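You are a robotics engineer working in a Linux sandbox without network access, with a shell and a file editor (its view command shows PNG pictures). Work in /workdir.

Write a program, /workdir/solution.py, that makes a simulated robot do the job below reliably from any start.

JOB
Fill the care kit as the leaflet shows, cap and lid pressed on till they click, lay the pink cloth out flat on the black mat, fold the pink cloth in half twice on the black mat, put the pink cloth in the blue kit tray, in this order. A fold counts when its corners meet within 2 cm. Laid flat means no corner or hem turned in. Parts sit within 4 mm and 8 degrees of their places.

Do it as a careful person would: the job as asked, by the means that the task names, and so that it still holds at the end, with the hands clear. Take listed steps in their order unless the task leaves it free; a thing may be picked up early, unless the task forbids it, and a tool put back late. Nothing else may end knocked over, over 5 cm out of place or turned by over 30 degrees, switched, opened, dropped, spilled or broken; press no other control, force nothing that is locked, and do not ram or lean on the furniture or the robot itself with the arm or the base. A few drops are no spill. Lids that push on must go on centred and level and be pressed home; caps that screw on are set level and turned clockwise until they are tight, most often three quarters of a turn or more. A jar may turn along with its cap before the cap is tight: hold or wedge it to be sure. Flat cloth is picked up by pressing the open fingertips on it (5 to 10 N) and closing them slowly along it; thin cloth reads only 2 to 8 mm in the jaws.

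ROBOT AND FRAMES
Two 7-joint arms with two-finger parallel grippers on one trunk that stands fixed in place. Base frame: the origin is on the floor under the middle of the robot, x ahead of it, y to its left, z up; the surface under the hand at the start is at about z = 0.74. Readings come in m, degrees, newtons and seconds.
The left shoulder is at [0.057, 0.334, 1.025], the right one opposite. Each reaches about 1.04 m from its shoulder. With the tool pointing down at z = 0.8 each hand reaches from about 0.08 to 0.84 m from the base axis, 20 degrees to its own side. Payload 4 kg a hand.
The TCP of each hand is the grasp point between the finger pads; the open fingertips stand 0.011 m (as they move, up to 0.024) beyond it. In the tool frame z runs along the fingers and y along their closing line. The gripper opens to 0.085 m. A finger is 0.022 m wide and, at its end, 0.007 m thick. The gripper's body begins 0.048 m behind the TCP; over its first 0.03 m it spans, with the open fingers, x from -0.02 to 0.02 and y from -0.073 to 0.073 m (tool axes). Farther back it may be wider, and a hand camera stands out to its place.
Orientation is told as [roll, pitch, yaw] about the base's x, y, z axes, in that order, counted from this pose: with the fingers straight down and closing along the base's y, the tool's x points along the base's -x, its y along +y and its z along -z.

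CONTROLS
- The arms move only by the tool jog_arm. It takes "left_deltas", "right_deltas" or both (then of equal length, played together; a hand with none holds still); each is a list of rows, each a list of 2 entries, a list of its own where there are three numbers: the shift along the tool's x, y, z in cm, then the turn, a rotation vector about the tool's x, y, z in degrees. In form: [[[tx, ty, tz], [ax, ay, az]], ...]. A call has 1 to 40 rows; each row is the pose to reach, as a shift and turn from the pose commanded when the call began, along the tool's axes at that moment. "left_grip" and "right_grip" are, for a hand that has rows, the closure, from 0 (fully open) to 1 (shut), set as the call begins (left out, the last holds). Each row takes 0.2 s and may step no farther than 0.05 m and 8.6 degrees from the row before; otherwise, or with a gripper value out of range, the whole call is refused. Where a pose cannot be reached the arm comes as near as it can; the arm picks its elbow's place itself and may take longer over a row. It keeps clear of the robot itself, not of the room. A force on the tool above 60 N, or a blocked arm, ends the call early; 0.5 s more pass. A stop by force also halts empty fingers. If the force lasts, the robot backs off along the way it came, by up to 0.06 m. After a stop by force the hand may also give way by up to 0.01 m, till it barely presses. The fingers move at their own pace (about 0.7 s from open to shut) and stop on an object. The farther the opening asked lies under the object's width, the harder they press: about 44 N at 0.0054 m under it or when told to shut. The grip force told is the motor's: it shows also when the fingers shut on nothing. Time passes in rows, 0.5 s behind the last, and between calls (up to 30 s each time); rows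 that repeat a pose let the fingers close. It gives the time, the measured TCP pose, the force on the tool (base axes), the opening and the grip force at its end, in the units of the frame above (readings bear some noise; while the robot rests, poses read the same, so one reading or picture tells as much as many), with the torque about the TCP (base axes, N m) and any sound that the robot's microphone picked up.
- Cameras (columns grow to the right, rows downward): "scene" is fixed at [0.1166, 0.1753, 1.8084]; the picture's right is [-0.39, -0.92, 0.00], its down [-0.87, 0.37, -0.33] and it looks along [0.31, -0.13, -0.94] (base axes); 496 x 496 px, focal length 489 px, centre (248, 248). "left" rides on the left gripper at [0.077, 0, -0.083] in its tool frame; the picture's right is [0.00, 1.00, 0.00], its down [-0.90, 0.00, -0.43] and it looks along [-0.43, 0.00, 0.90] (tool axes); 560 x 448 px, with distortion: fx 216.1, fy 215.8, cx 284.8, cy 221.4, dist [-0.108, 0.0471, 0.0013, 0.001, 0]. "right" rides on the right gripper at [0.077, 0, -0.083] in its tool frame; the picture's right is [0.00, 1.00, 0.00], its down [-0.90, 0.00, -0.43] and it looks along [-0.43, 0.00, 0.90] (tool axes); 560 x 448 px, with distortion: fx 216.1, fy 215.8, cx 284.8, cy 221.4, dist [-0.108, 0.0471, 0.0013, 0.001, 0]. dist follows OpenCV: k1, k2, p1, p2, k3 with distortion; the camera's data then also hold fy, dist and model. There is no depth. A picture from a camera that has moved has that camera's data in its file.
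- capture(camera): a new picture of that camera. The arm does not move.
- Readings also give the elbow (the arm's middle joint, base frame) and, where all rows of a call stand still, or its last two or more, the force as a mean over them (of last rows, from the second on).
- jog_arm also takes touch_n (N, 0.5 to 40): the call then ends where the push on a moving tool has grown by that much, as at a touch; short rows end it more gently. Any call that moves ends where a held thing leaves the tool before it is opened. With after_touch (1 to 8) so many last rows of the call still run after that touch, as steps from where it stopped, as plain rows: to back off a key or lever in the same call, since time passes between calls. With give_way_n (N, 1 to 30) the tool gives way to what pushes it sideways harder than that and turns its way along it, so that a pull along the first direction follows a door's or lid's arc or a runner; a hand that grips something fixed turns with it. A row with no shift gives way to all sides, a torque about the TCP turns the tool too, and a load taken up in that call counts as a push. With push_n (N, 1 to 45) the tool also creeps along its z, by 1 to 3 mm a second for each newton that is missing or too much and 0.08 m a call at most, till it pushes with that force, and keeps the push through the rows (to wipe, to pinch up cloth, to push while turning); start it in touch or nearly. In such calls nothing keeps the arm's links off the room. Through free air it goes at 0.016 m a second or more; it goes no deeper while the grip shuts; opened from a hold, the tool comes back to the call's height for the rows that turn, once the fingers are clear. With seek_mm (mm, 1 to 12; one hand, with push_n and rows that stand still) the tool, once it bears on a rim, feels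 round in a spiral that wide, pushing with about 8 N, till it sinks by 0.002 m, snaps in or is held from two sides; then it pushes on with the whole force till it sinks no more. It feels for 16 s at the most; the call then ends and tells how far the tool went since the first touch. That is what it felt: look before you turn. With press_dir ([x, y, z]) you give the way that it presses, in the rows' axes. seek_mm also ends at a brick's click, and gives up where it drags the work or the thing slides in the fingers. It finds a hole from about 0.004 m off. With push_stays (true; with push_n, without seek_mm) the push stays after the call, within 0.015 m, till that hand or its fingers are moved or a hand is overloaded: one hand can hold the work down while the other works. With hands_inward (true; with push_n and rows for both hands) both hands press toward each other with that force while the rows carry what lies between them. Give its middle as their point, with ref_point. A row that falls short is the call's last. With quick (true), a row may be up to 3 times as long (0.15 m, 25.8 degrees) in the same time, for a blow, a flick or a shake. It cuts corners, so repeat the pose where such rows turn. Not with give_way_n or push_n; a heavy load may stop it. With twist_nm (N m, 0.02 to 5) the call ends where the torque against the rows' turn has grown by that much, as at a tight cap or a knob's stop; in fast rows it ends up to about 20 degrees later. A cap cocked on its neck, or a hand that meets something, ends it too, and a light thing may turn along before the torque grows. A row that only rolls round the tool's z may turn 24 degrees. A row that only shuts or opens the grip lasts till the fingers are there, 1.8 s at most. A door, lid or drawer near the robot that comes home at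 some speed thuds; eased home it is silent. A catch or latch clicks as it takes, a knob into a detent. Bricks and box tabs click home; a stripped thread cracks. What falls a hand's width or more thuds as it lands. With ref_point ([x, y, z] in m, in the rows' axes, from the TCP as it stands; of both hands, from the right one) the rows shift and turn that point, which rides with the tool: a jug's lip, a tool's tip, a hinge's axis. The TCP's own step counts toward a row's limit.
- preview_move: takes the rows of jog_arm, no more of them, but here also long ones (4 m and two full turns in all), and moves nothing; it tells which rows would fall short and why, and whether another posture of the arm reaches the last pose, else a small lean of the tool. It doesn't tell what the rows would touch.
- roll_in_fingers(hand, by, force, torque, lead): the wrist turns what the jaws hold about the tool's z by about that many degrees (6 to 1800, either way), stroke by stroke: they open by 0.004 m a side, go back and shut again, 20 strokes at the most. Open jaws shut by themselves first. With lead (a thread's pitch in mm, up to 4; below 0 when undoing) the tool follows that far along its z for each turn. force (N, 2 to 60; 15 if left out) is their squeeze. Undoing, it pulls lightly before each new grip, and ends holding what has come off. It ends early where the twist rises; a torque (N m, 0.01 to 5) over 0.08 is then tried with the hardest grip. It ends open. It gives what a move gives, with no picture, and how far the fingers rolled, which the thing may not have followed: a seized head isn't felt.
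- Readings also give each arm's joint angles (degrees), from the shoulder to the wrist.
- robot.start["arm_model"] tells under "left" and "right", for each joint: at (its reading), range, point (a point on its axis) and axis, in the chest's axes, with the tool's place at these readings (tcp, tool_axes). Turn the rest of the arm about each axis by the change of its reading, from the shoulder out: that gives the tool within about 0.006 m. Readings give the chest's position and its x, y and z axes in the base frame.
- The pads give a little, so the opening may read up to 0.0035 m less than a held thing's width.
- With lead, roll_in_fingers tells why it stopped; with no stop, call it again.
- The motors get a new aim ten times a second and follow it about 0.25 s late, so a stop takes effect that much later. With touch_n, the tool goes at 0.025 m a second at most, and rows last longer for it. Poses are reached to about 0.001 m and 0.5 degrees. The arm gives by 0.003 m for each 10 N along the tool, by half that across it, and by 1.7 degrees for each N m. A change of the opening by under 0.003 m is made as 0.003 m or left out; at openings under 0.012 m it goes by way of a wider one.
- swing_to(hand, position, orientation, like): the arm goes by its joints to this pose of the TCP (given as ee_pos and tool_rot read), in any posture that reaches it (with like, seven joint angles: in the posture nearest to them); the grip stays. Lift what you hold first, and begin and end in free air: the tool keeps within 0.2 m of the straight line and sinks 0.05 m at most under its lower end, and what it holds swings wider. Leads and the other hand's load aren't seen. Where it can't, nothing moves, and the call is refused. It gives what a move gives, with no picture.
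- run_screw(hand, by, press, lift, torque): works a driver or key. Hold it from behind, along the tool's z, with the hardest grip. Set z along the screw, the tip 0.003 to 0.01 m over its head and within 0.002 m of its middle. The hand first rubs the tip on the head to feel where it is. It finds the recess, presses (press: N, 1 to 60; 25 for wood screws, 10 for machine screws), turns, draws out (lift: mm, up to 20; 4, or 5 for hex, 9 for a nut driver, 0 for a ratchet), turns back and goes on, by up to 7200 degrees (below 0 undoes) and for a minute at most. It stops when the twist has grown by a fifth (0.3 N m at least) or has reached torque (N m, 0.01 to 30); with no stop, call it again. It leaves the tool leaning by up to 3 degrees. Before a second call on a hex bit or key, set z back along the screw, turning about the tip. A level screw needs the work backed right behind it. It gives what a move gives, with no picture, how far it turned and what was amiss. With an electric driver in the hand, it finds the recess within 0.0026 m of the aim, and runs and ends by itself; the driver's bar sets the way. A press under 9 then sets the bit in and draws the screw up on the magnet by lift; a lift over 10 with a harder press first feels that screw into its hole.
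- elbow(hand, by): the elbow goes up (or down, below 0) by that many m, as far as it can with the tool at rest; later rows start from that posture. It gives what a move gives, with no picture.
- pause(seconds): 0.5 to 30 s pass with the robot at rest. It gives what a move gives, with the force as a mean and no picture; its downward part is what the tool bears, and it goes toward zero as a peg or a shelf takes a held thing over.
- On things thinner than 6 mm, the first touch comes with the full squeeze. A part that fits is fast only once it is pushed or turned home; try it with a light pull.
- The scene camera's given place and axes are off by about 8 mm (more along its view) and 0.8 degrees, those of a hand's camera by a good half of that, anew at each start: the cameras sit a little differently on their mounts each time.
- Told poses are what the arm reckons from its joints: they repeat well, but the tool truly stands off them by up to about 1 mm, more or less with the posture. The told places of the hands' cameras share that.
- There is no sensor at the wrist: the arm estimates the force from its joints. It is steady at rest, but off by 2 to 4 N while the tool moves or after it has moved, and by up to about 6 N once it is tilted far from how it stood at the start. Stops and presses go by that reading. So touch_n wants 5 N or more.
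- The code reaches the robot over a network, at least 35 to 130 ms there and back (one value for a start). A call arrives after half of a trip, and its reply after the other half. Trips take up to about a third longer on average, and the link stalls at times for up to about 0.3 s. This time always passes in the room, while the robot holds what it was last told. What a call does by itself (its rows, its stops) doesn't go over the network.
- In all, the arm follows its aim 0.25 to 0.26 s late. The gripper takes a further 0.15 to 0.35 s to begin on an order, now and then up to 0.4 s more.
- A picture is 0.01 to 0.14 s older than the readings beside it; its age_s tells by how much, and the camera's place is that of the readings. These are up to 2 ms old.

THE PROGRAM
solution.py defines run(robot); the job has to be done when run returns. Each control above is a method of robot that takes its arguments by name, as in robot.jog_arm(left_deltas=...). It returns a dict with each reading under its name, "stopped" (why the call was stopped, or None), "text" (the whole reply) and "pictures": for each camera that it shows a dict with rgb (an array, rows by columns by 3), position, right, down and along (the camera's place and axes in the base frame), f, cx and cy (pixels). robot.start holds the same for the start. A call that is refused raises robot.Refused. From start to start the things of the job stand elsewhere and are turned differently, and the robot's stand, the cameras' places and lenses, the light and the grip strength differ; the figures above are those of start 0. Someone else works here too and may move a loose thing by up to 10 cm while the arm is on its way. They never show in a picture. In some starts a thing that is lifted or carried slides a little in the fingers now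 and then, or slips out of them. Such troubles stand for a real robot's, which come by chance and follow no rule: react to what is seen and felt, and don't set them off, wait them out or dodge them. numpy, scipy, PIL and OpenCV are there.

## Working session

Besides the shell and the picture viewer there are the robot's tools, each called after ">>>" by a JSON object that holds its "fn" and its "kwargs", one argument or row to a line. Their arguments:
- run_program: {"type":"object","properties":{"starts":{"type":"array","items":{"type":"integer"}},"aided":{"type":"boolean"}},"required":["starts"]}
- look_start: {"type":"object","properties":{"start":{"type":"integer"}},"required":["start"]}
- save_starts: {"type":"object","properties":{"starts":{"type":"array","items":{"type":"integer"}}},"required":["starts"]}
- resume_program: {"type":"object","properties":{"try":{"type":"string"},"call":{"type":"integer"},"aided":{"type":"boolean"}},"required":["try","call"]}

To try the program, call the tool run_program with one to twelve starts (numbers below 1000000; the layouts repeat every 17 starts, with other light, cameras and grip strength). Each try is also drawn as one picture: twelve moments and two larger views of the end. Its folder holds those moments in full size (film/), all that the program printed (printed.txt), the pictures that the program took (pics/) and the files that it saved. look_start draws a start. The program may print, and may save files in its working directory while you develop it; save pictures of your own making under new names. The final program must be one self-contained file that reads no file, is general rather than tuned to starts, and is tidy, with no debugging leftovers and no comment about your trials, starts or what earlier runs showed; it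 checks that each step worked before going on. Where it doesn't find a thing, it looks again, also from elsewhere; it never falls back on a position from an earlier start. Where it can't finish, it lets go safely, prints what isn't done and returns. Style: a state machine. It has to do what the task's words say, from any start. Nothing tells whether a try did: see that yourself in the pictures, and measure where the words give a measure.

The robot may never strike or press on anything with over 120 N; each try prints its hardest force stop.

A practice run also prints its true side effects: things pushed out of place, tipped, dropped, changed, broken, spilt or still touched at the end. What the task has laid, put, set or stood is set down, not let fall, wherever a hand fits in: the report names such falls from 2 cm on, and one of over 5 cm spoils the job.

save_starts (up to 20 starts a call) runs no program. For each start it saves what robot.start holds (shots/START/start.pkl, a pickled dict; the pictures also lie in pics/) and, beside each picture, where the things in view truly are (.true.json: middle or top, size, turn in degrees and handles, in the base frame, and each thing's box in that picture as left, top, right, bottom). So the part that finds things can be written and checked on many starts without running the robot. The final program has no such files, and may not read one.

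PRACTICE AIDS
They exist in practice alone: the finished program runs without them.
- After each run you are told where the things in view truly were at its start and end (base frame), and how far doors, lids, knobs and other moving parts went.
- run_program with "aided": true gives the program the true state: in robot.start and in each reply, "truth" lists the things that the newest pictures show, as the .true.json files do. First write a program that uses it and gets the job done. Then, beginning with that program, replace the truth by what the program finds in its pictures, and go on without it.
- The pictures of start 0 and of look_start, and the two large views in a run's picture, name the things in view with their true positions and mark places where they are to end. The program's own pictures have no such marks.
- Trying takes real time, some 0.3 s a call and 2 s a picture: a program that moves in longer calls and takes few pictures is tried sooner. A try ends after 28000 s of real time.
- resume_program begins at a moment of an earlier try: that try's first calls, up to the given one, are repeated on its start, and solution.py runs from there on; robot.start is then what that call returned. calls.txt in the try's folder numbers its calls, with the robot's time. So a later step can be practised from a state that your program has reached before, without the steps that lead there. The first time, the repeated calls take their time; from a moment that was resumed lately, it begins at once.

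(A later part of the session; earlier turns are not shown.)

```bash
cd /workdir; cat src/50_job.py src/90_run.py; cat dev/spy.py dev/res.py dev/mk.sh dev/e15.py dev/p2.py dev/f2.py
```

```text
# ---------------------------------------------------------------------------- the state machines

REST = {'left': Pose(np.array([0.5, 0.35, 1.05]), 0, 20), 'right': Pose(np.array([0.4, -0.4, 1.05]), 20, 20)}
OVER_PARTS = TABLE + 0.11  # nothing of the kit stands this high


def lookout(hand, point, height, heading=0.0, pitch=0.0):
    """The pose that has the hand's camera straight above point."""
    return reaching(hand, CAMERA_ON_TOOL, at(point, TABLE + height), heading, pitch)


class Machine:
    """Each state is a method that does one step and returns the next state, or None at the end."""

    def __init__(self, hands):
        self.hands = hands
        self.tries = {}

    def run(self):
        state = self.begin
        while state:
            try:
                state = state()
            except Interrupted as reason:
                print('Interrupted:', reason)
                self.count('recover', 12)
                state = self.recover

    def count(self, what, most):
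        """Counts a try at something and gives up when there have been too many."""
        self.tries[what] = self.tries.get(what, 0) + 1
        if self.tries[what] > most:
            raise GiveUp(f'too many tries: {what}')
        return self.tries[what]

    def look_from(self, hand, pose):
        now = self.hands.pose[hand]
        self.hands.move(**{hand: [now.at_least(min(pose.point[2], OVER_PARTS + 0.03)), pose]})
        return self.hands.look(hand)


KIT_ORDER = ('tin', 'blower', 'mist', 'lid', 'cap', 'brush', 'swab', 'dropper')  # the leaflet's steps
CLOSURES = {'lid': ('tin', 0.024), 'cap': ('mist', 0.066)}  # what it closes, and how high it sits on that
FINGER_ROOM = 0.016


class KitJob(Machine):
    """Fills the kit with the right hand."""

    def __init__(self, hands):
        super().__init__(hands)
        self.tray = None
        self.views = []  # the last survey of the loose parts
        self.loose = {}  # name: foot, of the parts on the table
        self.seated = {}  # name: foot in the tray's frame
        self.held = None  # (name, the hand's pose at the part's foot)
        self.goal = None  # the hand's pose when the held part is home

    # ---- finding the kit

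    def begin(self):
        for hand in ('left', 'right'):
            self.hands.swing(hand, REST[hand])
        self.hands.set_opening(FULL_OPENING, 'left', 'right')
        return self.calibrate

    def empty_pockets(self):
        return [name for name in POCKETS if name not in self.seated]

    def find_tray(self):
        """Looks over the table from one spot after another till the tray shows."""
        for spot in ((0.52, -0.2), (0.42, -0.05), (0.62, -0.3), (0.45, -0.4)):
            view = self.look_from('right', lookout('right', spot, 0.45, pitch=12))
            rough = spot_tray(view)
            if rough:
                self.tray, _, share = align(tray_outline(self.empty_pockets()), rough, [view])
                if share > 0.35:
                    return view
        raise GiveUp('the tray is nowhere to be seen')

    def calibrate(self):
        """Finds how the right camera sits on its hand, from views of the pockets from several sides."""
        self.count('calibrate', 3)
        views = [self.find_tray()]
        block = self.tray.world([-0.1, 0, 0])
        ahead = azimuth('right', block)
        for heading, height in ((0, 0.23), (90, 0.23), (0, 0.32), (-90, 0.23)):
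            spot = block + 0.02 * towards(ahead + heading)
            views.append(self.look_from('right', lookout('right', spot, height, ahead + heading)))
        self.tray, mount, share = align(tray_outline(POCKETS), self.tray, views, self.hands.mounts['right'])
        if share < 0.75:
            return self.calibrate
        self.hands.mounts['right'] = mount
        return self.survey

    def survey(self):
        """Finds the parts that are still on the table."""
        spots = ((-0.12, -0.1), (0.03, -0.12), (0.16, -0.14), (0.18, -0.33), (0.03, -0.33), (-0.12, -0.33))
        self.views = [self.look_from('right', lookout('right', self.tray.origin + [x, y, 0], 0.36, pitch=16))
                      for x, y in spots]
        feet = self.tray.origin + [0.08, -0.15, 0] + grid(0.36, 0.004)
        feet = feet[(np.abs(self.tray.local(feet)[:, :2]) > TRAY_HALF + 0.005).any(1)]
        self.loose = {}
        for name, part in PARTS.items():
            if name not in self.seated:
                foot, likeness = part.spot(self.views, feet)
                if likeness > 0.35:
                    self.loose[name] = foot
                    feet = feet[norm(feet - foot) > part.radius + 0.006]
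        return self.pick

    # ---- filling the kit

    def seat_of(self, name):
        """Where the part's foot belongs."""
        if name in CLOSURES:
            under, height = CLOSURES[name]
            return self.tray.world(self.seated[under]) + UP * height
        return at(self.tray.world(POCKETS[name]), TRAY_FLOOR)

    def standing(self, *but):
        feet = {**self.loose, **{name: self.tray.world(foot) for name, foot in self.seated.items()}}
        return [(PARTS[name], foot) for name, foot in feet.items() if name not in but]

    def setting_pose(self, name, pitch):
        under = CLOSURES.get(name, (name,))[0]
        return best_pose(PARTS[name], self.seat_of(name), pitch, 0.008, self.tray, self.standing(name, under))

    def picking_pose(self, name):
        """The hold that leaves most room, both where the part stands and where it goes."""
        best = (math.inf, None)
        for pitch in sorted(range(-36, 37, 4), key=abs):
            if abs(pitch) / 6 < best[0]:
                cost, pose = best_pose(PARTS[name], self.loose[name], pitch, FINGER_ROOM, self.tray,
                                       self.standing(name), self.views)
                if pose:
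                    cost += abs(pitch) / 6 + self.setting_pose(name, pitch)[0]
                    best = min(best, (cost, pose), key=lambda option: option[0])
        if best[1] is None:
            raise GiveUp(f'the {name} is out of reach')
        return best[1]

    def look_down_on(self, point, pose, hanging=0.025):
        """A view from straight above point, with the hand turned much as in pose and its load over all parts."""
        above = replace(pose, pitch=np.clip(pose.pitch, -8, 16)).holding(CAMERA_ON_TOOL, point)
        above = above.at_least(OVER_PARTS + hanging)
        if not reachable('right', above):
            heading = azimuth('right', point) if pose.pitch >= 0 else pose.heading
            above = lookout('right', point, 0.25 + hanging, heading)
        self.hands.move(right=[self.hands.pose['right'].at_least(OVER_PARTS + hanging), above])
        return self.hands.look('right')

    def measure(self, name, foot, pose, views=()):
        """The exact foot of the part if it stands at about the given one, else None."""
        part = PARTS[name]
        view = self.look_down_on(foot, pose)
        foot = at(centre_of_rings(view, foot + UP * part.rim_height, part.rim_radius), foot[2])
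        return foot if part.likeness([view, *views], np.array([foot + UP * part.height / 2]))[0] > 0.3 else None

    def pick(self):
        name = next((name for name in KIT_ORDER if name not in self.seated), None)
        if name is None:
            return None
        self.count(name, 5)
        if name not in self.loose:
            return self.survey
        part, pose = PARTS[name], self.picking_pose(name)
        foot = self.measure(name, self.loose[name], pose)
        if foot is None:
            return self.survey
        pose = holding_pose(part, foot, pose.heading, pose.pitch)
        self.hands.move(right=pose.at_least(OVER_PARTS + 0.025), opening=part.width + FINGER_ROOM)
        if self.hands.feel('right', pose, 8):
            raise Interrupted('the fingers met something')
        self.hands.set_opening(part.width - 0.011, 'right')
        if not -0.009 < self.hands.opening('right') - part.width < 0.003:
            raise Interrupted('the fingers are empty')
        self.held = name, pose.shifted(-foot)
        del self.loose[name]
        return self.carry

    def carry(self):
        name, hold = self.held
        part = PARTS[name]
        pose = self.setting_pose(name, hold.pitch)[1]
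        view = self.look_down_on(self.seat_of(name), pose, hold.point[2])
        tray, _, share = align(tray_outline(self.empty_pockets()), self.tray, [view])
        if share < 0.35:
            self.find_tray()
            return self.carry
        self.tray = tray
        seat = self.seat_of(name)
        if name in CLOSURES:
            under = PARTS[CLOSURES[name][0]]
            rim = centre_of_rings(view, at(seat, TRAY_FLOOR + under.rim_height), under.rim_radius)
            entry = TRAY_FLOOR + under.height
        else:
            rim = centre_of_rings(view, at(seat, BLOCK_TOP), POCKETS[name][2])
            entry = BLOCK_TOP
        self.goal = holding_pose(part, at(rim, seat[2]), pose.heading, hold.pitch)
        self.hands.move(right=[self.goal.at_least(OVER_PARTS + hold.point[2]),
                               self.goal.shifted(UP * (entry - seat[2] + 0.02))])
        return self.press_on if name in CLOSURES else self.insert

    def short_of_goal(self):
        return self.hands.measured('right').point[2] - self.goal.point[2]

    def insert(self):
        self.hands.feel('right', self.goal.shifted(-UP * 0.004))
        if self.short_of_goal() > 0.003:
            self.hands.press('right', 12, 3, seek_mm=4)
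        return self.let_go

    def press_on(self):
        self.hands.feel('right', self.goal.shifted(-UP * 0.004))
        for force in (20, 30):
            if not self.hands.heard_click():
                self.hands.press('right', force, 6)
        return self.let_go

    def let_go(self):
        name, _ = self.held
        self.hands.set_opening(PARTS[name].width + 0.008, 'right')
        self.held = None
        self.hands.move(right=self.hands.pose['right'].at_least(OVER_PARTS + 0.035))
        seat = self.seat_of(name)
        foot = self.measure(name, seat, self.hands.pose['right'], [self.hands.look('right')])
        if foot is None or norm(foot - seat) > 0.003:
            return self.survey
        self.seated[name] = self.tray.local(seat)
        return self.pick

    def recover(self):
        self.held = None
        self.hands.set_opening(min(FULL_OPENING, self.hands.opening('right') + 0.015), 'right')
        return self.survey


def run(robot):
    hands = Hands(robot)
    kit = KitJob(hands)
    try:
        kit.run()
        ClothJob(hands, kit.tray, kit.standing()).run()
    except GiveUp as reason:
        print('Not done:', reason)


# ---- development wrapper
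import builtins, time as _time, pickle as _pickle
_log = open('log.txt', 'a', buffering=1)
def print(*a): builtins.print(*a, file=_log)
_NAMES = dict(tin='silver polish tin', blower='red dust blower', mist='blue mist bottle', lid='purple tin lid', cap='orange pump cap', brush='yellow port brush', swab='green swab tube', dropper='brown dropper bottle', tray='blue kit tray', cloth='pink cloth', mat='black mat')
def _r(v, k=1000, n=1): return (np.asarray(v, float) * k).round(n).tolist()
def _i(v): return np.rint(np.asarray(v, float) * 1000).astype(int).tolist()
class Spy:
    def __init__(s, r):
        s.r = r; s.start = r.start; s.Refused = r.Refused; s.n = 0; s.truth = {}; s.t0 = _time.time(); s.take(r.start); s.last = r.start; s.job = None; s.story = []; s.dbg = None
    def take(s, out):
        s.truth.update({t['name']: t for t in out.get('truth', [])})
    def T(s, n): return s.truth.get(_NAMES[n])
    def C(s): return np.array(s.T('cloth')['own_corners']) if s.T('cloth') else None
    def __getattr__(s, name):
        def call(**kw):
            out = getattr(s.r, name)(**kw); s.n += 1; s.take(out)
            if name != 'capture': s.last = out
            notes = ' '.join(l for l in out['text'].split('\n') if not l.startswith(('left_', 'right_', 'time_s', 'chest', 'left joints', 'right joints', 'truth')))
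            if name == 'capture':
                h = kw['camera']; print(f'  #{s.n} capture {h}')
                if h == 'scene': return out
                cv2.imwrite(f'shot_{s.n:03d}.png', out['pictures'][h]['rgb'][..., ::-1]) if isinstance(s.job, ClothJob) else 0; q = s.job.hands.measured(h); _pickle.dump((out['pictures'][h], (q.point, *q.angles), s.job.hands.opening(h), s.job.hands.mounts.get(h), out.get('truth')), open(f'cap_{s.n:03d}.pkl', 'wb'))
            else:
                hs = [h for h in ('left', 'right') if h + '_deltas' in kw or kw.get('hand') == h]
                opts = {k: (round(float(v), 2) if isinstance(v, float) else v) for k, v in kw.items() if not k.endswith('deltas') and k not in ('press_dir', 'position', 'orientation', 'like')}
                print(f'  #{s.n} t={out["time_s"]}', opts, *[f"{h[0]} {_r(out[h+'_ee_pos'])} {out[h+'_tool_rot']} F={out[h+'_force']} w={out[h+'_gripper_width']*1000:.1f}/{out[h+'_gripper_force']}" for h in hs], notes[:260])
                if getattr(s.job, 'held', None) and s.T(s.job.held[0]): t = s.T(s.job.held[0]); print('      inhand', s.job.held[0], _r(np.array(t['centre']) - out['right_ee_pos'], n=0), t['tilt'])
                if isinstance(s.job, ClothJob) and s.job.mat and s.T('cloth'): print('      cloth', _i(s.C() - s.job.mat.origin), s.T('cloth').get('lies_open'))
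            return out
        return call
def _trace(cls, name, show=None):
    f = getattr(cls, name)
    def g(self, *a, **k):
        if show is None:
            SPY.job = self; print(f'STATE {name} t={SPY.last.get("time_s")} wall={_time.time()-SPY.t0:.0f}')
        out = f(self, *a, **k)
        if show: print('   ', name, show(self, out, *a))
        return out
    g.__name__ = name
    setattr(cls, name, g)
def _tracef(name, show):
    f = globals()[name]
    def g(*a, **k):
        out = f(*a, **k); print('   ', name, show(out, *a)); return out
    globals()[name] = g
def _err(n, p):
    t = SPY.T(n)
    return f'{n} {_r(p)}' + (f' err {_r((np.array(p) - t["centre"])[:2])} z {t["foot_top_z"]} tilt {t["tilt"]}' if t else '')
_PN = {id(p): n for n, p in PARTS.items()}
_HELP = {'empty_pockets', 'standing', 'short_of_goal', 'holds', 'let_go_', 'look_at_cloth'}
for _c in (KitJob, ClothJob):
    for _n in [n for n, f in vars(_c).items() if hasattr(f, '__code__') and n not in _HELP and f.__code__.co_argcount == 1 and not f.__code__.co_flags & 4]: _trace(_c, _n)
_trace(KitJob, 'measure', lambda s, o, n, *a: None if o is None else _err(n, o))
_trace(KitJob, 'picking_pose', lambda s, o, n: (n, o.angles.round()))
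_trace(Part, 'spot', lambda s, o, *a: (_err(_PN[id(s)], o[0]), round(float(o[1]), 2)))
_tracef('align', lambda o, *a: (_r(o[0].origin[:2]), round(o[0].turn, 2), None if o[1] is None else _r(o[1]), round(float(o[2]), 2)))
_tracef('centre_of_rings', lambda o, v, g, *a: (_r(o), 'moved', _r((o - g)[:2])))

def _px(p): return tuple(int(round(x)) for x in ((SPY.dbg[1][1] + .27 - p[1]) * 1000, (SPY.dbg[1][0] + .27 - p[0]) * 1000))
def _save(): cv2.imwrite(SPY.dbg[2], SPY.dbg[0])
def _note(text):
    SPY.story.append(text); print('  NOTE', text)
    if SPY.dbg: SPY.dbg[3] += 1; cv2.putText(SPY.dbg[0], text, (4, 540 - 24 * SPY.dbg[3]), 0, .8, (0, 255, 255), 2, cv2.LINE_AA); _save()
def _drawn(o, view, middle, room, z=TABLE):
    shape, whole = o
    if shape is None or not whole: return None
    cells = at(middle, z) + grid(0.27, 0.001)[::-1]
    im = np.ascontiguousarray(square(np.stack([view.sample(view.rgb[..., k], cells) for k in (2, 1, 0)], -1)).astype(np.uint8))
    im[square((room.gap(cells) > 0) & (room.gap(cells) < .006))] = (0, 0, 200)
    SPY.dbg = [im, middle, f'dbg_{SPY.n:03d}.png', 0]
    for t in shape.tips:
        c = (0, 255, 0) if t.flaw < 2 else (0, 160, 255)
        cv2.circle(im, _px(t.point), 5, c, 1, cv2.LINE_AA); cv2.putText(im, f'{t.flaw:.1f}', np.add(_px(t.point), (7, -5)).tolist(), 0, .6, c, 1, cv2.LINE_AA)
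    C = SPY.C()
    if C is not None:
        for k, c in enumerate(C):
            cv2.drawMarker(im, _px(c), (255, 255, 0), cv2.MARKER_TILTED_CROSS, 7); cv2.putText(im, f'c{k}' + (f':{(c[2]-TABLE)*1000:.0f}' if c[2] > TABLE + .0075 else ''), np.add(_px(c), (5, 18)).tolist(), 0, .6, (255, 255, 0), 1, cv2.LINE_AA)
    _note(f'{shape.area / SIDE ** 2:.2f}' + (f'/{SPY.T("cloth").get("lies_open")}' if C is not None else ''))
    if C is not None and shape.area < 0.055: d = np.sort([norm(C[i] - C[j]) for i in range(4) for j in range(i)]); _note(f'gap {_i(d[:2])} all {_i(d[-1])} z {_i(C[:, 2] - TABLE)}')
    return round(shape.area, 4), [(_i(t.point[:2] - room.mat.origin[:2]), round(t.angle), round(float(t.flaw), 1)) for t in shape.tips]
_tracef('cloth_shape', _drawn)
_tracef('hem_shift', lambda o, *a: _r(o))
def _slid(s, o, way):
    cv2.arrowedLine(SPY.dbg[0], _px(way[0].tip), _px(way[-1].tip), (0, 0, 255), 2, cv2.LINE_AA, tipLength=.1); _save(); SPY.story.append('S')
    return [(_i(q.tip - s.mat.origin), q.angles.round().tolist()) for q in way]
_trace(ClothMoves, 'slide', _slid)
def _pinched(s, o, h, hold):
    p = hold.pose.point + hold.pose.axes[:, 2] * tip_length(hold.grip.opening); y = hold.pose.axes[:, 1] * hold.grip.opening / 2
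    cv2.line(SPY.dbg[0], _px(p - y), _px(p + y), (255, 0, 0) if o else (0, 0, 255), 3, cv2.LINE_AA); _save(); SPY.story.append(f'P{s.layers(h)}')
    return h, o, hold.pose.angles.round().tolist(), round(hold.turn), s.hands.opening(h)
_trace(ClothMoves, 'pinch', _pinched)
_run = run
def run(robot):
    global SPY
    SPY = Spy(robot)
    try: _run(SPY)
    finally: print('STORY', ' '.join(SPY.story))
    builtins.print(SPY.job.tries)


# ---- set-up for resumed experiments (aided): truth for mat and tray, no obstacles
def setup(robot):
    robot.start = robot.pause(seconds=0.5)
    hands = Hands(robot); kit = KitJob(hands)
    kit.tray = Place(np.array([0.425, -0.26, TABLE]))
    for n in KIT_ORDER: kit.seated[n] = kit.tray.local(kit.seat_of(n))
    job = SPY.job = ClothJob(hands, kit.tray, kit.standing())
    job.mat = Place(np.array([0.432, 0.08, TABLE]))
    job.room = Room(job.mat, [], job.tray, job.standing)
    job.room.gaps = np.maximum(job.mat.origin[0] + 0.2 - square(job.mat.origin + grid(0.6, Room.STEP))[..., 0], 0)
    return job
def variant():
    f = '/workdir/dev/counter'; n = int(open(f).read()); open(f, 'w').write(str(n + 1)); return n
def shot(job, tag, hand='left'):
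    v = job.hands.look(hand); cv2.imwrite(f'shot_{SPY.n:03d}_{tag}.png', v.rgb[..., ::-1].astype(np.uint8)); return v
#!/bin/bash
# mk.sh [extra dev files]: build solution.py with the development wrapper
cd /workdir; cat src/*.py dev/spy.py "$@" > solution.py; python3 -m py_compile solution.py
def _run(robot):
    job = setup(robot); H = job.hands; H.mounts['left'] = np.array([0.00025, 0.00195, -0.0047, 0.00213, -0.0015, 0.0072])
    globals().update(TESTS[variant()])
    H.move(right=REST['right']); job.look_at_cloth(); state = job.crease
    while state and state != job.inspect: state = state()
TESTS = [{}]

def pinch2(job, hem, inward, heading, w=0.04, e=-0.004, drop=0.0025, force=7, dw=0.006, shift=0.0, hand='left', pitch=0, z=0.0, film=False, most=14, drop2=None):
    H = job.hands; spot = hem + inward * (e + w / 2); sign = np.sign(inward @ towards(heading + 90))
    def pose(o): return Pose(spot, heading, pitch, sign * min(most, math.degrees(math.atan2(np.interp(w - o, [0.012, 0.02], [drop, drop2 or drop]), o)))).holding([0, 0, tip_length(o)], spot + inward * (w - o) * shift + UP * (drop / 2 + 0.011 * abs(math.sin(math.radians(pitch)))))
    job.come_down(hand, pose(w).shifted(UP * (0.002 + z)), w)
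    H.press(hand, force, 4); film and shot(job, 'z'); zs = [round(float((H.measured(hand).point - pose(w).point)[2]) * 1000, 1)]
    for o in np.arange(w - dw, 0.0115, -dw):
        q = pose(o); H.press(hand, force, [replace(q, point=at(q.point, H.pose[hand].point[2]))], o); zs.append(round(float((H.measured(hand).point - q.point)[2]) * 1000, 1)); film and shot(job, 'z')
    H.press(hand, 5, 3, 0.0); H.press(hand, 2, 2)
    film and shot(job, 'z'); print('PINCH', zs, H.opening(hand), H.reading[hand + '_gripper_force'])
def over(job, tag, spot=None):
    spot = job.mat.origin if spot is None else spot
    job.hands.move(left=[job.hands.pose['left'].at_least(0.85), lookout('left', spot + [0.03, 0, 0], 0.28, pitch=8)], opening=0.085); job.shape = cloth_shape(shot(job, tag), spot, job.room, TABLE + 0.003)[0]; C = SPY.C()
    print('RESULT', tag, _i(C - C[2]), round(max(norm(a - b) for a in C for b in C) * 1000))
    return C
def fold2(job, short=0.034, wipe=0.02, top=0.10, **kw):
    H = job.hands; C = SPY.C()
    along = unit(at(C[2] - C[1], 0)); near = np.cross(UP, along)
    O = job.shape.outline; side = O[np.abs((O - job.shape.middle) @ near) < 0.008]; hem = at(side[side[:, 1].argmin()], TABLE); goal = at(side[side[:, 1].argmax()], TABLE) - along * short
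    pinch2(job, hem, along, bearing(along) - 90, **kw); q = replace(H.pose['left'], roll=0); start = at(H.pose['left'].tip, TABLE)
    way = [q.holding([0, 0, tip_length(0)], start + (goal - start) * t + UP * z) for t, z in ((.12, top / 2), (.4, top), (.7, top * .9), (.95, .04), (1, .012))]
    H.move(left=way[:2], step=0.02); shot(job, 'mid'); print('PINCH held', H.opening('left'))
    if SPY.C()[1][2] < TABLE + 0.02 and SPY.C()[1][1] < -0.02: return SPY.C()
    H.move(left=way[2:], step=0.02); shot(job, 'down')
    H.play({'left': [way[-1]] * 2}, 0.03)
    H.move(left=[way[-1].shifted(along * wipe - UP * 0.003), way[-1].shifted(along * wipe + UP * 0.05)], step=0.01)
    job.goal = goal; job.along = along
    return over(job, "fold2")
def to_tray(job, C, **kw):
    H = job.hands; shape = job.shape
    O = shape.outline; mid = shape.middle; side = O[np.abs(O[:, 0] - mid[0]) < 0.01]; spine = at(side[side[:, 1].argmin()], TABLE)
    H.move(left=REST['left'])
    pinch2(job, spine, towards(90), 0, hand='right', pitch=12, z=0.004, **kw); q = replace(H.pose['right'], roll=0)
    start = at(H.pose['right'].tip, TABLE); goal = job.tray.world(COMPARTMENT + [0, -0.035, 0])
    way = [q.holding([0, 0, tip_length(0)], p) for p in (start + [0, -0.02, 0.03], at(job.tray.world(COMPARTMENT + [0, 0.14, 0]), TABLE + 0.05), goal + [0, 0.03, 0.045], goal + UP * 0.02)]
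    H.move(right=way[:2], step=0.015); shot(job, 'drag', 'right'); print('RESULT drag', _i(SPY.C() - SPY.C()[2]))
    H.move(right=way[2:], step=0.015); shot(job, 'in', 'right')
    H.play({'right': [way[-1]] * 2}, 0.03); H.move(right=[way[-1].shifted(UP * 0.12), lookout('right', job.tray.world(COMPARTMENT), 0.26, pitch=8)]); shot(job, 'tray', 'right'); C = SPY.C()
    print('RESULT tray', _i(C - C[2]), round(max(norm(a - b) for a in C for b in C) * 1000), _i(C[2] - job.tray.world(COMPARTMENT)))

def iron(job, start, along, heading, w=0.07, force=5, dw=0.012, hand='left', film=False):
    """start: between the shut fingertips"""
    H = job.hands
    def pose(o): return Pose(start, heading).holding([0, 0, tip_length(o)], start + along * o / 2)
    H.move(**{hand: [H.pose[hand].at_least(TABLE + 0.06), pose(0).shifted(UP * 0.04), pose(0).shifted(UP * 0.012)]}, opening=0.0, step=0.03)
    H.press(hand, force, 4); film and shot(job, 'z'); zs = []; last = 0
    for o in np.arange(dw, w + 0.001, dw):
        zs.append(round(float((H.measured(hand).point - pose(last).point)[2]) * 1000, 1))
        H.press(hand, force, [H.pose[hand].shifted(pose(o).point - pose(last).point)], o); last = o; film and shot(job, 'z')
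    print('PINCH iron', zs, _i(SPY.C() - SPY.C()[2]))
    H.move(**{hand: H.pose[hand].shifted(UP * 0.04)})
```

```bash
cd /workdir; for f in dev/e11.py dev/e12.py dev/e13.py dev/e14.py; do echo "== $f"; cat $f | cut -c1-420; done; ls runs; for r in runs/0{16,17,18,19,2?,3[4-9],4?}_start16; do [ -f $r/log.txt ] && grep -h "^TEST\|PINCH\|RESULT" $r/log.txt | cut -c1-200 | sed "s|^|${r:5:3} |"; done | head -90
```

```text
== dev/e11.py

def pinch2(job, hem, inward, heading, w=0.04, e=-0.004, drop=0.0025, force=7, dw=0.006, shift=0.0):
    H = job.hands; spot = hem + inward * (e + w / 2); sign = np.sign(inward @ towards(heading + 90))
    def pose(o): return Pose(spot, heading, 0, sign * min(12, math.degrees(math.atan2(drop, o + 0.007)))).holding([0, 0, tip_length(o)], spot + inward * (w - o) * shift + UP * drop / 2)
    job.come_down('left', pose(w).shifted(UP * 0.002), w)
    H.press('left', force, 4); zs = [round((H.measured('left').point - pose(w).point)[2] * 1000, 1)]
    for o in np.arange(w - dw, 0.011, -dw):
        q = pose(o); H.press('left', force, [replace(q, point=at(q.point, H.pose['left'].point[2]))], o); zs.append(round((H.measured('left').point - q.point)[2] * 1000, 1))
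    H.press('left', force, 5, 0.0)
    return zs

def _run(robot):
    job = setup(robot); H = job.hands
    H.move(right=REST['right'])
    job.look_from('left', lookout('left', job.mat.origin, 0.42, pitch=8)); C = SPY.C(); print(C)
    a, b = C[1], C[2]; inward = np.cross(UP, unit(at(b - a, 0)))
    for t, kw in TESTS[variant()]:
        hem = at(a + (b - a) * t, TABLE)
        zs = pinch2(job, hem, inward, -90, **kw); q = H.pose['left']
        stop = H.play(H.paths({'left': q.shifted(UP * 0.03 + inward * 0.015)}, 0.01))
        shot(job, 'held'); print('TEST', t, kw, zs, stop, H.opening('left'), H.reading['left_gripper_force'])
        H.play(H.paths({'left': q.shifted(UP * 0.006 - inward * 0.008)}, 0.01)); H.set_opening(0.03, 'left'); H.move(left=q.shifted(UP * 0.06))
    H.move(left=lookout('left', job.mat.origin, 0.3, pitch=8)); shot(job, 'end')
TESTS = [[(0.1, dict()), (0.9, dict(drop=0.004)), (0.5, dict(shift=0.5)), (0.3, dict(drop=0.004, shift=0.5, force=10)), (0.7, dict(w=0.05, drop=0.003, shift=0.5))]]
== dev/e12.py

def pinch2(job, hem, inward, heading, w=0.04, e=-0.004, drop=0.0025, force=7, dw=0.006, shift=0.0, hand='left', pitch=0, z=0.0):
    H = job.hands; spot = hem + inward * (e + w / 2); sign = np.sign(inward @ towards(heading + 90))
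    def pose(o): return Pose(spot, heading, pitch, sign * min(12, math.degrees(math.atan2(drop, o + 0.007)))).holding([0, 0, tip_length(o)], spot + inward * (w - o) * shift + UP * (drop / 2 + 0.011 * abs(math.sin(math.radians(pitch)))))
    job.come_down(hand, pose(w).shifted(UP * (0.002 + z)), w)
    H.press(hand, force, 4); zs = [round(float((H.measured(hand).point - pose(w).point)[2]) * 1000, 1)]
    for o in np.arange(w - dw, 0.011, -dw):
        q = pose(o); H.press(hand, force, [replace(q, point=at(q.point, H.pose[hand].point[2]))], o); zs.append(round(float((H.measured(hand).point - q.point)[2]) * 1000, 1))
    H.press(hand, 3, 2); H.press(hand, 3, 3, 0.0)
    print('PINCH', zs, H.opening(hand), H.reading[hand + '_gripper_force'])
def over(job, tag, spot=None):
    spot = job.mat.origin if spot is None else spot
    job.hands.move(left=[job.hands.pose['left'].at_least(0.85), lookout('left', spot + [0.03, 0, 0], 0.28, pitch=8)], opening=0.085); job.shape = cloth_shape(shot(job, tag), spot, job.room, TABLE + 0.003)[0]; C = SPY.C()
    print('RESULT', tag, _i(C - C[2]), round(max(norm(a - b) for a in C for b in C) * 1000))
    return C
def fold2(job, short=0.034, wipe=0.02, top=0.10, **kw):
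    H = job.hands; C = SPY.C()
    along = unit(at(C[2] - C[1], 0)); near = np.cross(UP, along)
    O = job.shape.outline; side = O[np.abs((O - job.shape.middle) @ near) < 0.008]; hem = at(side[side[:, 1].argmin()], TABLE); goal = at(side[side[:, 1].argmax()], TABLE) - along * short
    pinch2(job, hem, along, bearing(along) - 90, **kw); q = replace(H.pose['left'], roll=0); start = at(H.pose['left'].tip, TABLE)
    way = [q.holding([0, 0, tip_length(0)], start + (goal - start) * t + UP * z) for t, z in ((.12, top / 2), (.4, top), (.7, top * .9), (.95, .04), (1, .012))]
    H.move(left=way[:2], step=0.02); shot(job, 'mid')
    H.move(left=way[2:], step=0.02); shot(job, 'down')
    H.play({'left': [way[-1]] * 2}, 0.03); shot(job, 'open')
    H.move(left=[way[-1].shifted(along * wipe - UP * 0.003), way[-1].shifted(along * wipe + UP * 0.05)], step=0.01)
    return over(job, 'fold2')
def to_tray(job, C, **kw):
    H = job.hands; shape = job.shape
    O = shape.outline; mid = shape.middle; side = O[np.abs(O[:, 0] - mid[0]) < 0.01]; spine = at(side[side[:, 1].argmin()], TABLE)
    H.move(left=REST['left'])
    pinch2(job, spine, towards(90), 0, hand='right', pitch=12, z=0.004, **kw); q = replace(H.pose['right'], roll=0)
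    start = at(H.pose['right'].tip, TABLE); goal = job.tray.world(COMPARTMENT + [0, -0.05, 0])
    way = [q.holding([0, 0, tip_length(0)], p) for p in (start + [0, -0.02, 0.03], at(job.tray.world(COMPARTMENT + [0, 0.14, 0]), TABLE + 0.05), goal + [0, 0.03, 0.045], goal + UP * 0.02)]
    H.move(right=way[:2], step=0.015); shot(job, 'drag', 'right'); print('RESULT drag', _i(SPY.C() - SPY.C()[2]))
    H.move(right=way[2:], step=0.015); shot(job, 'in', 'right')
    H.play({'right': [way[-1]] * 2}, 0.03); H.move(right=[way[-1].shifted(UP * 0.12), lookout('right', job.tray.world(COMPARTMENT), 0.26, pitch=8)]); shot(job, 'tray', 'right'); C = SPY.C()
    print('RESULT tray', _i(C - C[2]), round(max(norm(a - b) for a in C for b in C) * 1000), _i(C[2] - job.tray.world(COMPARTMENT)))

def _run(robot):
    job = setup(robot); H = job.hands
    H.move(right=REST['right']); room = job.room; job.calibrate(); job.room = room; print('MOUNT', H.mounts['left'].round(5).tolist(), job.mat.origin); over(job, 'fold1')
    f, t = TESTS[variant()]
    C = fold2(job, **f)
    to_tray(job, C, **t)
TESTS = [(dict(), dict(w=0.045, e=-0.006, drop=0.005, shift=0.5))]
== dev/e13.py
def _run(robot):
    job = setup(robot); H = job.hands; H.mounts['left'] = np.array([0.00025, 0.00195, -0.0047, 0.00213, -0.0015, 0.0072])
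    H.move(right=REST['right']); C = over(job, 'fold1')
    along = unit(at(C[2] - C[1], 0)); near = np.cross(UP, along)
    for k, (end, off, kw) in enumerate(TESTS[variant()]):
        if k: H.move(left=lookout('left', job.mat.origin + [0.03, 0, 0], 0.28, pitch=8)); job.shape = cloth_shape(H.look('left'), job.mat.origin, job.room, TABLE + 0.003)[0]
        O = job.shape.outline; inward = along * end if end else near; u = np.cross(UP, inward)
        side = O[np.abs((O - job.shape.middle) @ u - off) < 0.011]; hem = at(side[(side @ inward).argmin()], TABLE); hem -= u * ((hem - job.shape.middle) @ u - off)
        pinch2(job, hem, inward, bearing(along) - 90 if end else -90, film=True, **kw); q = H.pose['left']
        stop = H.play(H.paths({'left': q.shifted(UP * 0.03 + inward * 0.005)}, 0.01)); shot(job, 'z'); print('TEST', end, kw, stop, H.opening('left'))
        H.play(H.paths({'left': q.shifted(UP * 0.006 - inward * 0.012)}, 0.01)); H.set_opening(0.03, 'left'); H.move(left=q.shifted(UP * 0.06), opening=0.085)
A = dict(w=0.036, shift=0.5, drop=0.003, e=-0.002, dw=0.006); B = dict(A, drop=0.0042)
TESTS = [[(1, 0, A), (-1, 0, B), (0, 0, A), (0, 0.075, B), (0, -0.075, dict(A, force=12))]]
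== dev/e14.py
def _run(robot):
    job = setup(robot); H = job.hands; H.mounts['left'] = np.array([0.00025, 0.00195, -0.0047, 0.00213, -0.0015, 0.0072])
    H.move(right=REST['right']); C = over(job, 'fold1')
    f, t = TESTS[variant()]
    C = fold2(job, **f)
    if t and norm(C[1] - C[2]) < 0.04: to_tray(job, C, **t)
TR = dict(w=0.045, e=-0.006, drop=0.004, shift=0.5, most=8)
TESTS = [(dict(w=0.038, e=-0.002, shift=0.5, dw=0.006, drop=0.002, drop2=0.0035, force=12, short=0.030, wipe=0.015, top=0.09, film=True), TR)]
002_start6
003_start7
004_start7
005_start0
005_start11
005_start16
005_start3
005_start4
005_start7
006_start0
006_start11
006_start16
006_start3
006_start4
006_start7
007_start3
008_start12
008_start16
008_start2
008_start3
008_start6
008_start7
009_start0
009_start13
009_start16
009_start2
009_start3
009_start6
010_start0
010_start10
010_start16
010_start2
010_start3
010_start6
011_start16
012_start16
013_start16
014_start16
015_start16
016_start16
017_start16
018_start16
019_start16
020_start16
021_start16
022_start16
023_start16
024_start16
025_start16
026_start16
027_start0
027_start1
027_start12
027_start13
027_start2
027_start4
027_start5
027_start8
028_start0
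028_start7
028_start8
029_start1
029_start2
030_start0
030_start1
030_start12
030_start13
030_start2
030_start3
030_start4
030_start5
030_start6
030_start9
031_start0
032_start10
032_start11
032_start12
032_start3
032_start4
032_start5
032_start6
032_start9
033_start4
034_start16
035_start16
036_start16
037_start16
038_start16
039_start16
040_start16
041_start16
042_start16
020 TEST R strip=14 w=0.035 e=0.008 {} -> w=0.0024 gf=3.5 bottom=[-50. -59. -39.] top=[-48. -13.   4.]
020 TEST L strip=4 w=0.04 e=-0.004 {} -> w=0.0049 gf=5.4 bottom=[-41. -17.   5.] top=[-51. -21.  18.]
020 TEST R strip=20 w=0.04 e=-0.004 {} -> w=0.0 gf=25.1 bottom=[-51. -53. -39.] top=[-39. -37. -24.]
020 TEST L strip=6 w=0.04 e=-0.004 {'push': 15} -> w=0.0035 gf=31.9 bottom=[-44. -18.   5.] top=[-59. -20.  16.]
021 TEST R strip=14 w=0.035 e=0.008 {'shift': 0} -> w=0.0021 gf=31.3 bottom=[-50. -40. -39.] top=[-48. -12.   3.]
021 TEST L strip=16 w=0.04 e=-0.004 {'push': 15} -> w=0.0021 gf=7.8 bottom=[-35. -48. -35.] top=[-65.   0.  17.]
021 TEST R strip=-0 w=0.035 e=0.008 {} -> w=0.0021 gf=32.2 bottom=[-48. -59. -41.] top=[-42. -22.   2.]
021 TEST L strip=17 w=0.06 e=0.004 {} -> w=0.0024 gf=7.5 bottom=[-38. -21.  15.] top=[-60. -30.  28.]
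022 TEST R strip=14 w=0.04 e=-0.004 {'push': 12} -> w=0.0021 gf=32.1 bottom=[-52. -52. -34.] top=[-30.  12.  28.]
022 TEST L strip=6 w=0.045 e=0.003 {'push': 10} -> w=0.0018 gf=32.3 bottom=[-52. -63. -40.] top=[-18. -27.  18.]
022 TEST R strip=27 w=0.035 e=0.008 {} -> w=0.0021 gf=7.5 bottom=[-49. -59. -39.] top=[-48.  15.  15.]
022 TEST L strip=21 w=0.04 e=-0.004 {'push': 12} -> w=0.0018 gf=31.7 bottom=[-39.  -8.  14.] top=[-53.  -3. -10.]
023 TEST R strip=14 w=0.04 e=-0.004 {'steps': 8} -> w=0.0 gf=25.3 bottom=[-14. -49. -41.] top=[-20. -33. -41.] a 0.016 [(0, 3), (3, 2), (5, 0), (3, 3), (3, 2), (3, 1), (4, 2)]
023 TEST R strip=13 w=0.07 e=0.008 {'steps': 10} -> w=0.0021 gf=31.8 bottom=[-48. -93. -39.] top=[-37.  -2.  34.] a 0.05 [(1, 9), (1, 10), (1, 10), (1, 10), (0, 9), (0, 9), (0, 9), (1, 8), (1, 8)]
024 TEST R strip=14 w=0.07 e=-0.004 {'steps': 10} -> w=0.0024 gf=31.7 bottom=[-37.   1.  19.] top=[-44.  -8.  22.] a 0.05 [(0, 5), (3, 6), (4, 5), (7, 11), (11, 12), (16, 12), (19, 11), (34, 8), (46, 14)]
025 TEST R strip=14 w=0.06 e=0.008 {'steps': 8, 'shift': 0} -> w=0.0032 gf=5.5 bottom=[-16. -14. -12.] top=[-10.  -1.  11.] a 0.016 [(4, 2), (7, 2), (11, 1), (12, 1), (13, 1), (14, 1), (18, 1)]
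026 TEST R strip=14 w=0.04 e=0.008 {'steps': 8, 'push': 3, 'shift': 0.5} -> w=0.0024 gf=6.1 bottom=[-16. -62. -41.] top=[-19.  -1.  -1.] a 0.016 [(1, 3), (1, 3), (1, 3), (0, 3), (1, 10), (1, 10), (0, 3)]
034 TEST 0.1 {} [np.float64(-0.7), np.float64(-0.9), np.float64(-0.6), np.float64(-0.2), np.float64(-0.3)] None 0.0021 31.8
034 TEST 0.9 {'drop': 0.004} [np.float64(0.6), np.float64(0.6), np.float64(0.9), np.float64(1.1), np.float64(1.2)] None 0.0 22.4
034 TEST 0.5 {'shift': 0.5} [np.float64(-1.4), np.float64(-1.0), np.float64(-0.5), np.float64(-0.5), np.float64(-0.2)] None 0.0053 21.5
034 TEST 0.3 {'drop': 0.004, 'shift': 0.5, 'force': 10} [np.float64(-1.6), np.float64(-0.8), np.float64(-0.4), np.float64(-0.4), np.float64(0.1)] None 0.0046 32.0
034 TEST 0.7 {'w': 0.05, 'drop': 0.003, 'shift': 0.5} [np.float64(-0.2), np.float64(0.0), np.float64(0.8), np.float64(0.9), np.float64(1.3), np.float64(1.4), np.float64(1.7)] None 0.0021 32.0
035 RESULT fold1 [[28, -277, -2], [29, -291, -2], [0, 0, 0], [5, -5, 12]] 292
035 PINCH [-1.3, -0.9, -0.7, -0.3, -0.1] 0.0077 4.3
036 RESULT fold1 [[28, -277, -2], [29, -291, -2], [0, 0, 0], [5, -5, 12]] 292
036 PINCH [-0.9, -0.7, -0.5, -0.3, -0.3] 0.0007 31.7
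036 RESULT fold2 [[13, -39, -2], [38, -199, -6], [0, 0, 0], [5, -3, 12]] 203
036 PINCH [-0.9, -1.1, -0.4, -0.3, -0.3, -0.4] 0.0035 4.3
036 RESULT drag [[8, -38, -1], [15, -147, -4], [0, 0, 0], [2, -1, 11]]
036 RESULT tray [[4, -31, -9], [29, -139, -22], [0, 0, 0], [1, -3, 11]] 144 [58, 119, 29]
037 RESULT fold1 [[28, -277, -2], [29, -291, -2], [0, 0, 0], [5, -5, 12]] 292
037 PINCH [-1.1, -0.9, -0.7, -0.8, -0.5, -0.3] 0.0018 31.7
037 TEST 1 {'w': 0.046, 'shift': 0.5} None 0.0018
037 PINCH [-0.6, -0.6, -0.5, -0.3, -0.5, -0.2] 0.0035 31.8
037 TEST -1 {'w': 0.046, 'shift': 0.5, 'drop': 0.0015, 'e': -0.003} None 0.0035
038 RESULT fold1 [[28, -277, -2], [29, -291, -2], [0, 0, 0], [5, -5, 12]] 292
038 PINCH [-1.3, -1.4, -1.3, -1.0, -0.8, -0.7, -0.9, -0.9] 0.0032 31.5
038 PINCH held 0.0032
038 RESULT fold2 [[19, -49, 18], [15, -68, 10], [0, 0, 0], [3, -3, 12]] 70
039 RESULT fold1 [[28, -277, -2], [29, -291, -2], [0, 0, 0], [5, -5, 12]] 292
039 PINCH [-1.4, -1.9, -1.2, -0.8, -0.6, -0.9, -0.9] 0.0035 5.0
039 PINCH held 0.0032
039 RESULT fold2 [[-32, 26, 14], [-20, -13, 36], [0, 0, 0], [6, -10, 14]] 52
039 PINCH iron [7.1, 7.5, 6.5, 5.1, 4.0] [[-17, 40, 7], [-14, -5, 34], [0, 0, 0], [5, -9, 14]]
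039 RESULT ironed [[-16, 41, 0], [-15, -4, 34], [0, 0, 0], [5, -9, 14]] 56
039 PINCH iron [7.7, 6.8, 5.8, 3.6, 3.2] [[-13, 68, 0], [-16, 35, 35], [0, 0, 0], [12, -2, 5]]
039 RESULT ironed [[-13, 68, 0], [-18, 48, 28], [0, 0, 0], [11, -2, 7]] 74
040 RESULT fold1 [[28, -277, -2], [29, -291, -2], [0, 0, 0], [5, -5, 12]] 292
040 PINCH [-0.4, -0.1, -0.1, 0.2, 0.3] 0.0007 9.8
040 TEST 1 {'w': 0.036, 'shift': 0.5, 'drop': 0.003, 'e': -0.002, 'dw': 0.006} None 0.0007
040 PINCH [-0.2, -0.1, 0.4, 0.6, 0.4] 0.0046 31.4
040 TEST -1 {'w': 0.036, 'shift': 0.5, 'drop': 0.0042, 'e': -0.002, 'dw': 0.006} None 0.0038
040 PINCH [-0.8, -0.4, -0.1, 0.2, 0.7] 0.0046 32.1
040 TEST 0 {'w': 0.036, 'shift': 0.5, 'drop': 0.003, 'e': -0.002, 'dw': 0.006} None 0.0046
040 PINCH [-0.6, -0.2, 0.3, 0.5, -0.0] 0.0024 4.5
040 TEST 0 {'w': 0.036, 'shift': 0.5, 'drop': 0.0042, 'e': -0.002, 'dw': 0.006} None 0.0024
040 PINCH [-1.5, -0.6, -0.0, 0.3, 0.3] 0.0021 9.9
040 TEST 0 {'w': 0.036, 'shift': 0.5, 'drop': 0.003, 'e': -0.002, 'dw': 0.006, 'force': 12} None 0.0021
041 RESULT fold1 [[28, -277, -2], [29, -291, -2], [0, 0, 0], [5, -5, 12]] 292
041 PINCH [-1.2, -0.5, -0.2, 0.9, 1.3] 0.0003 31.7
```

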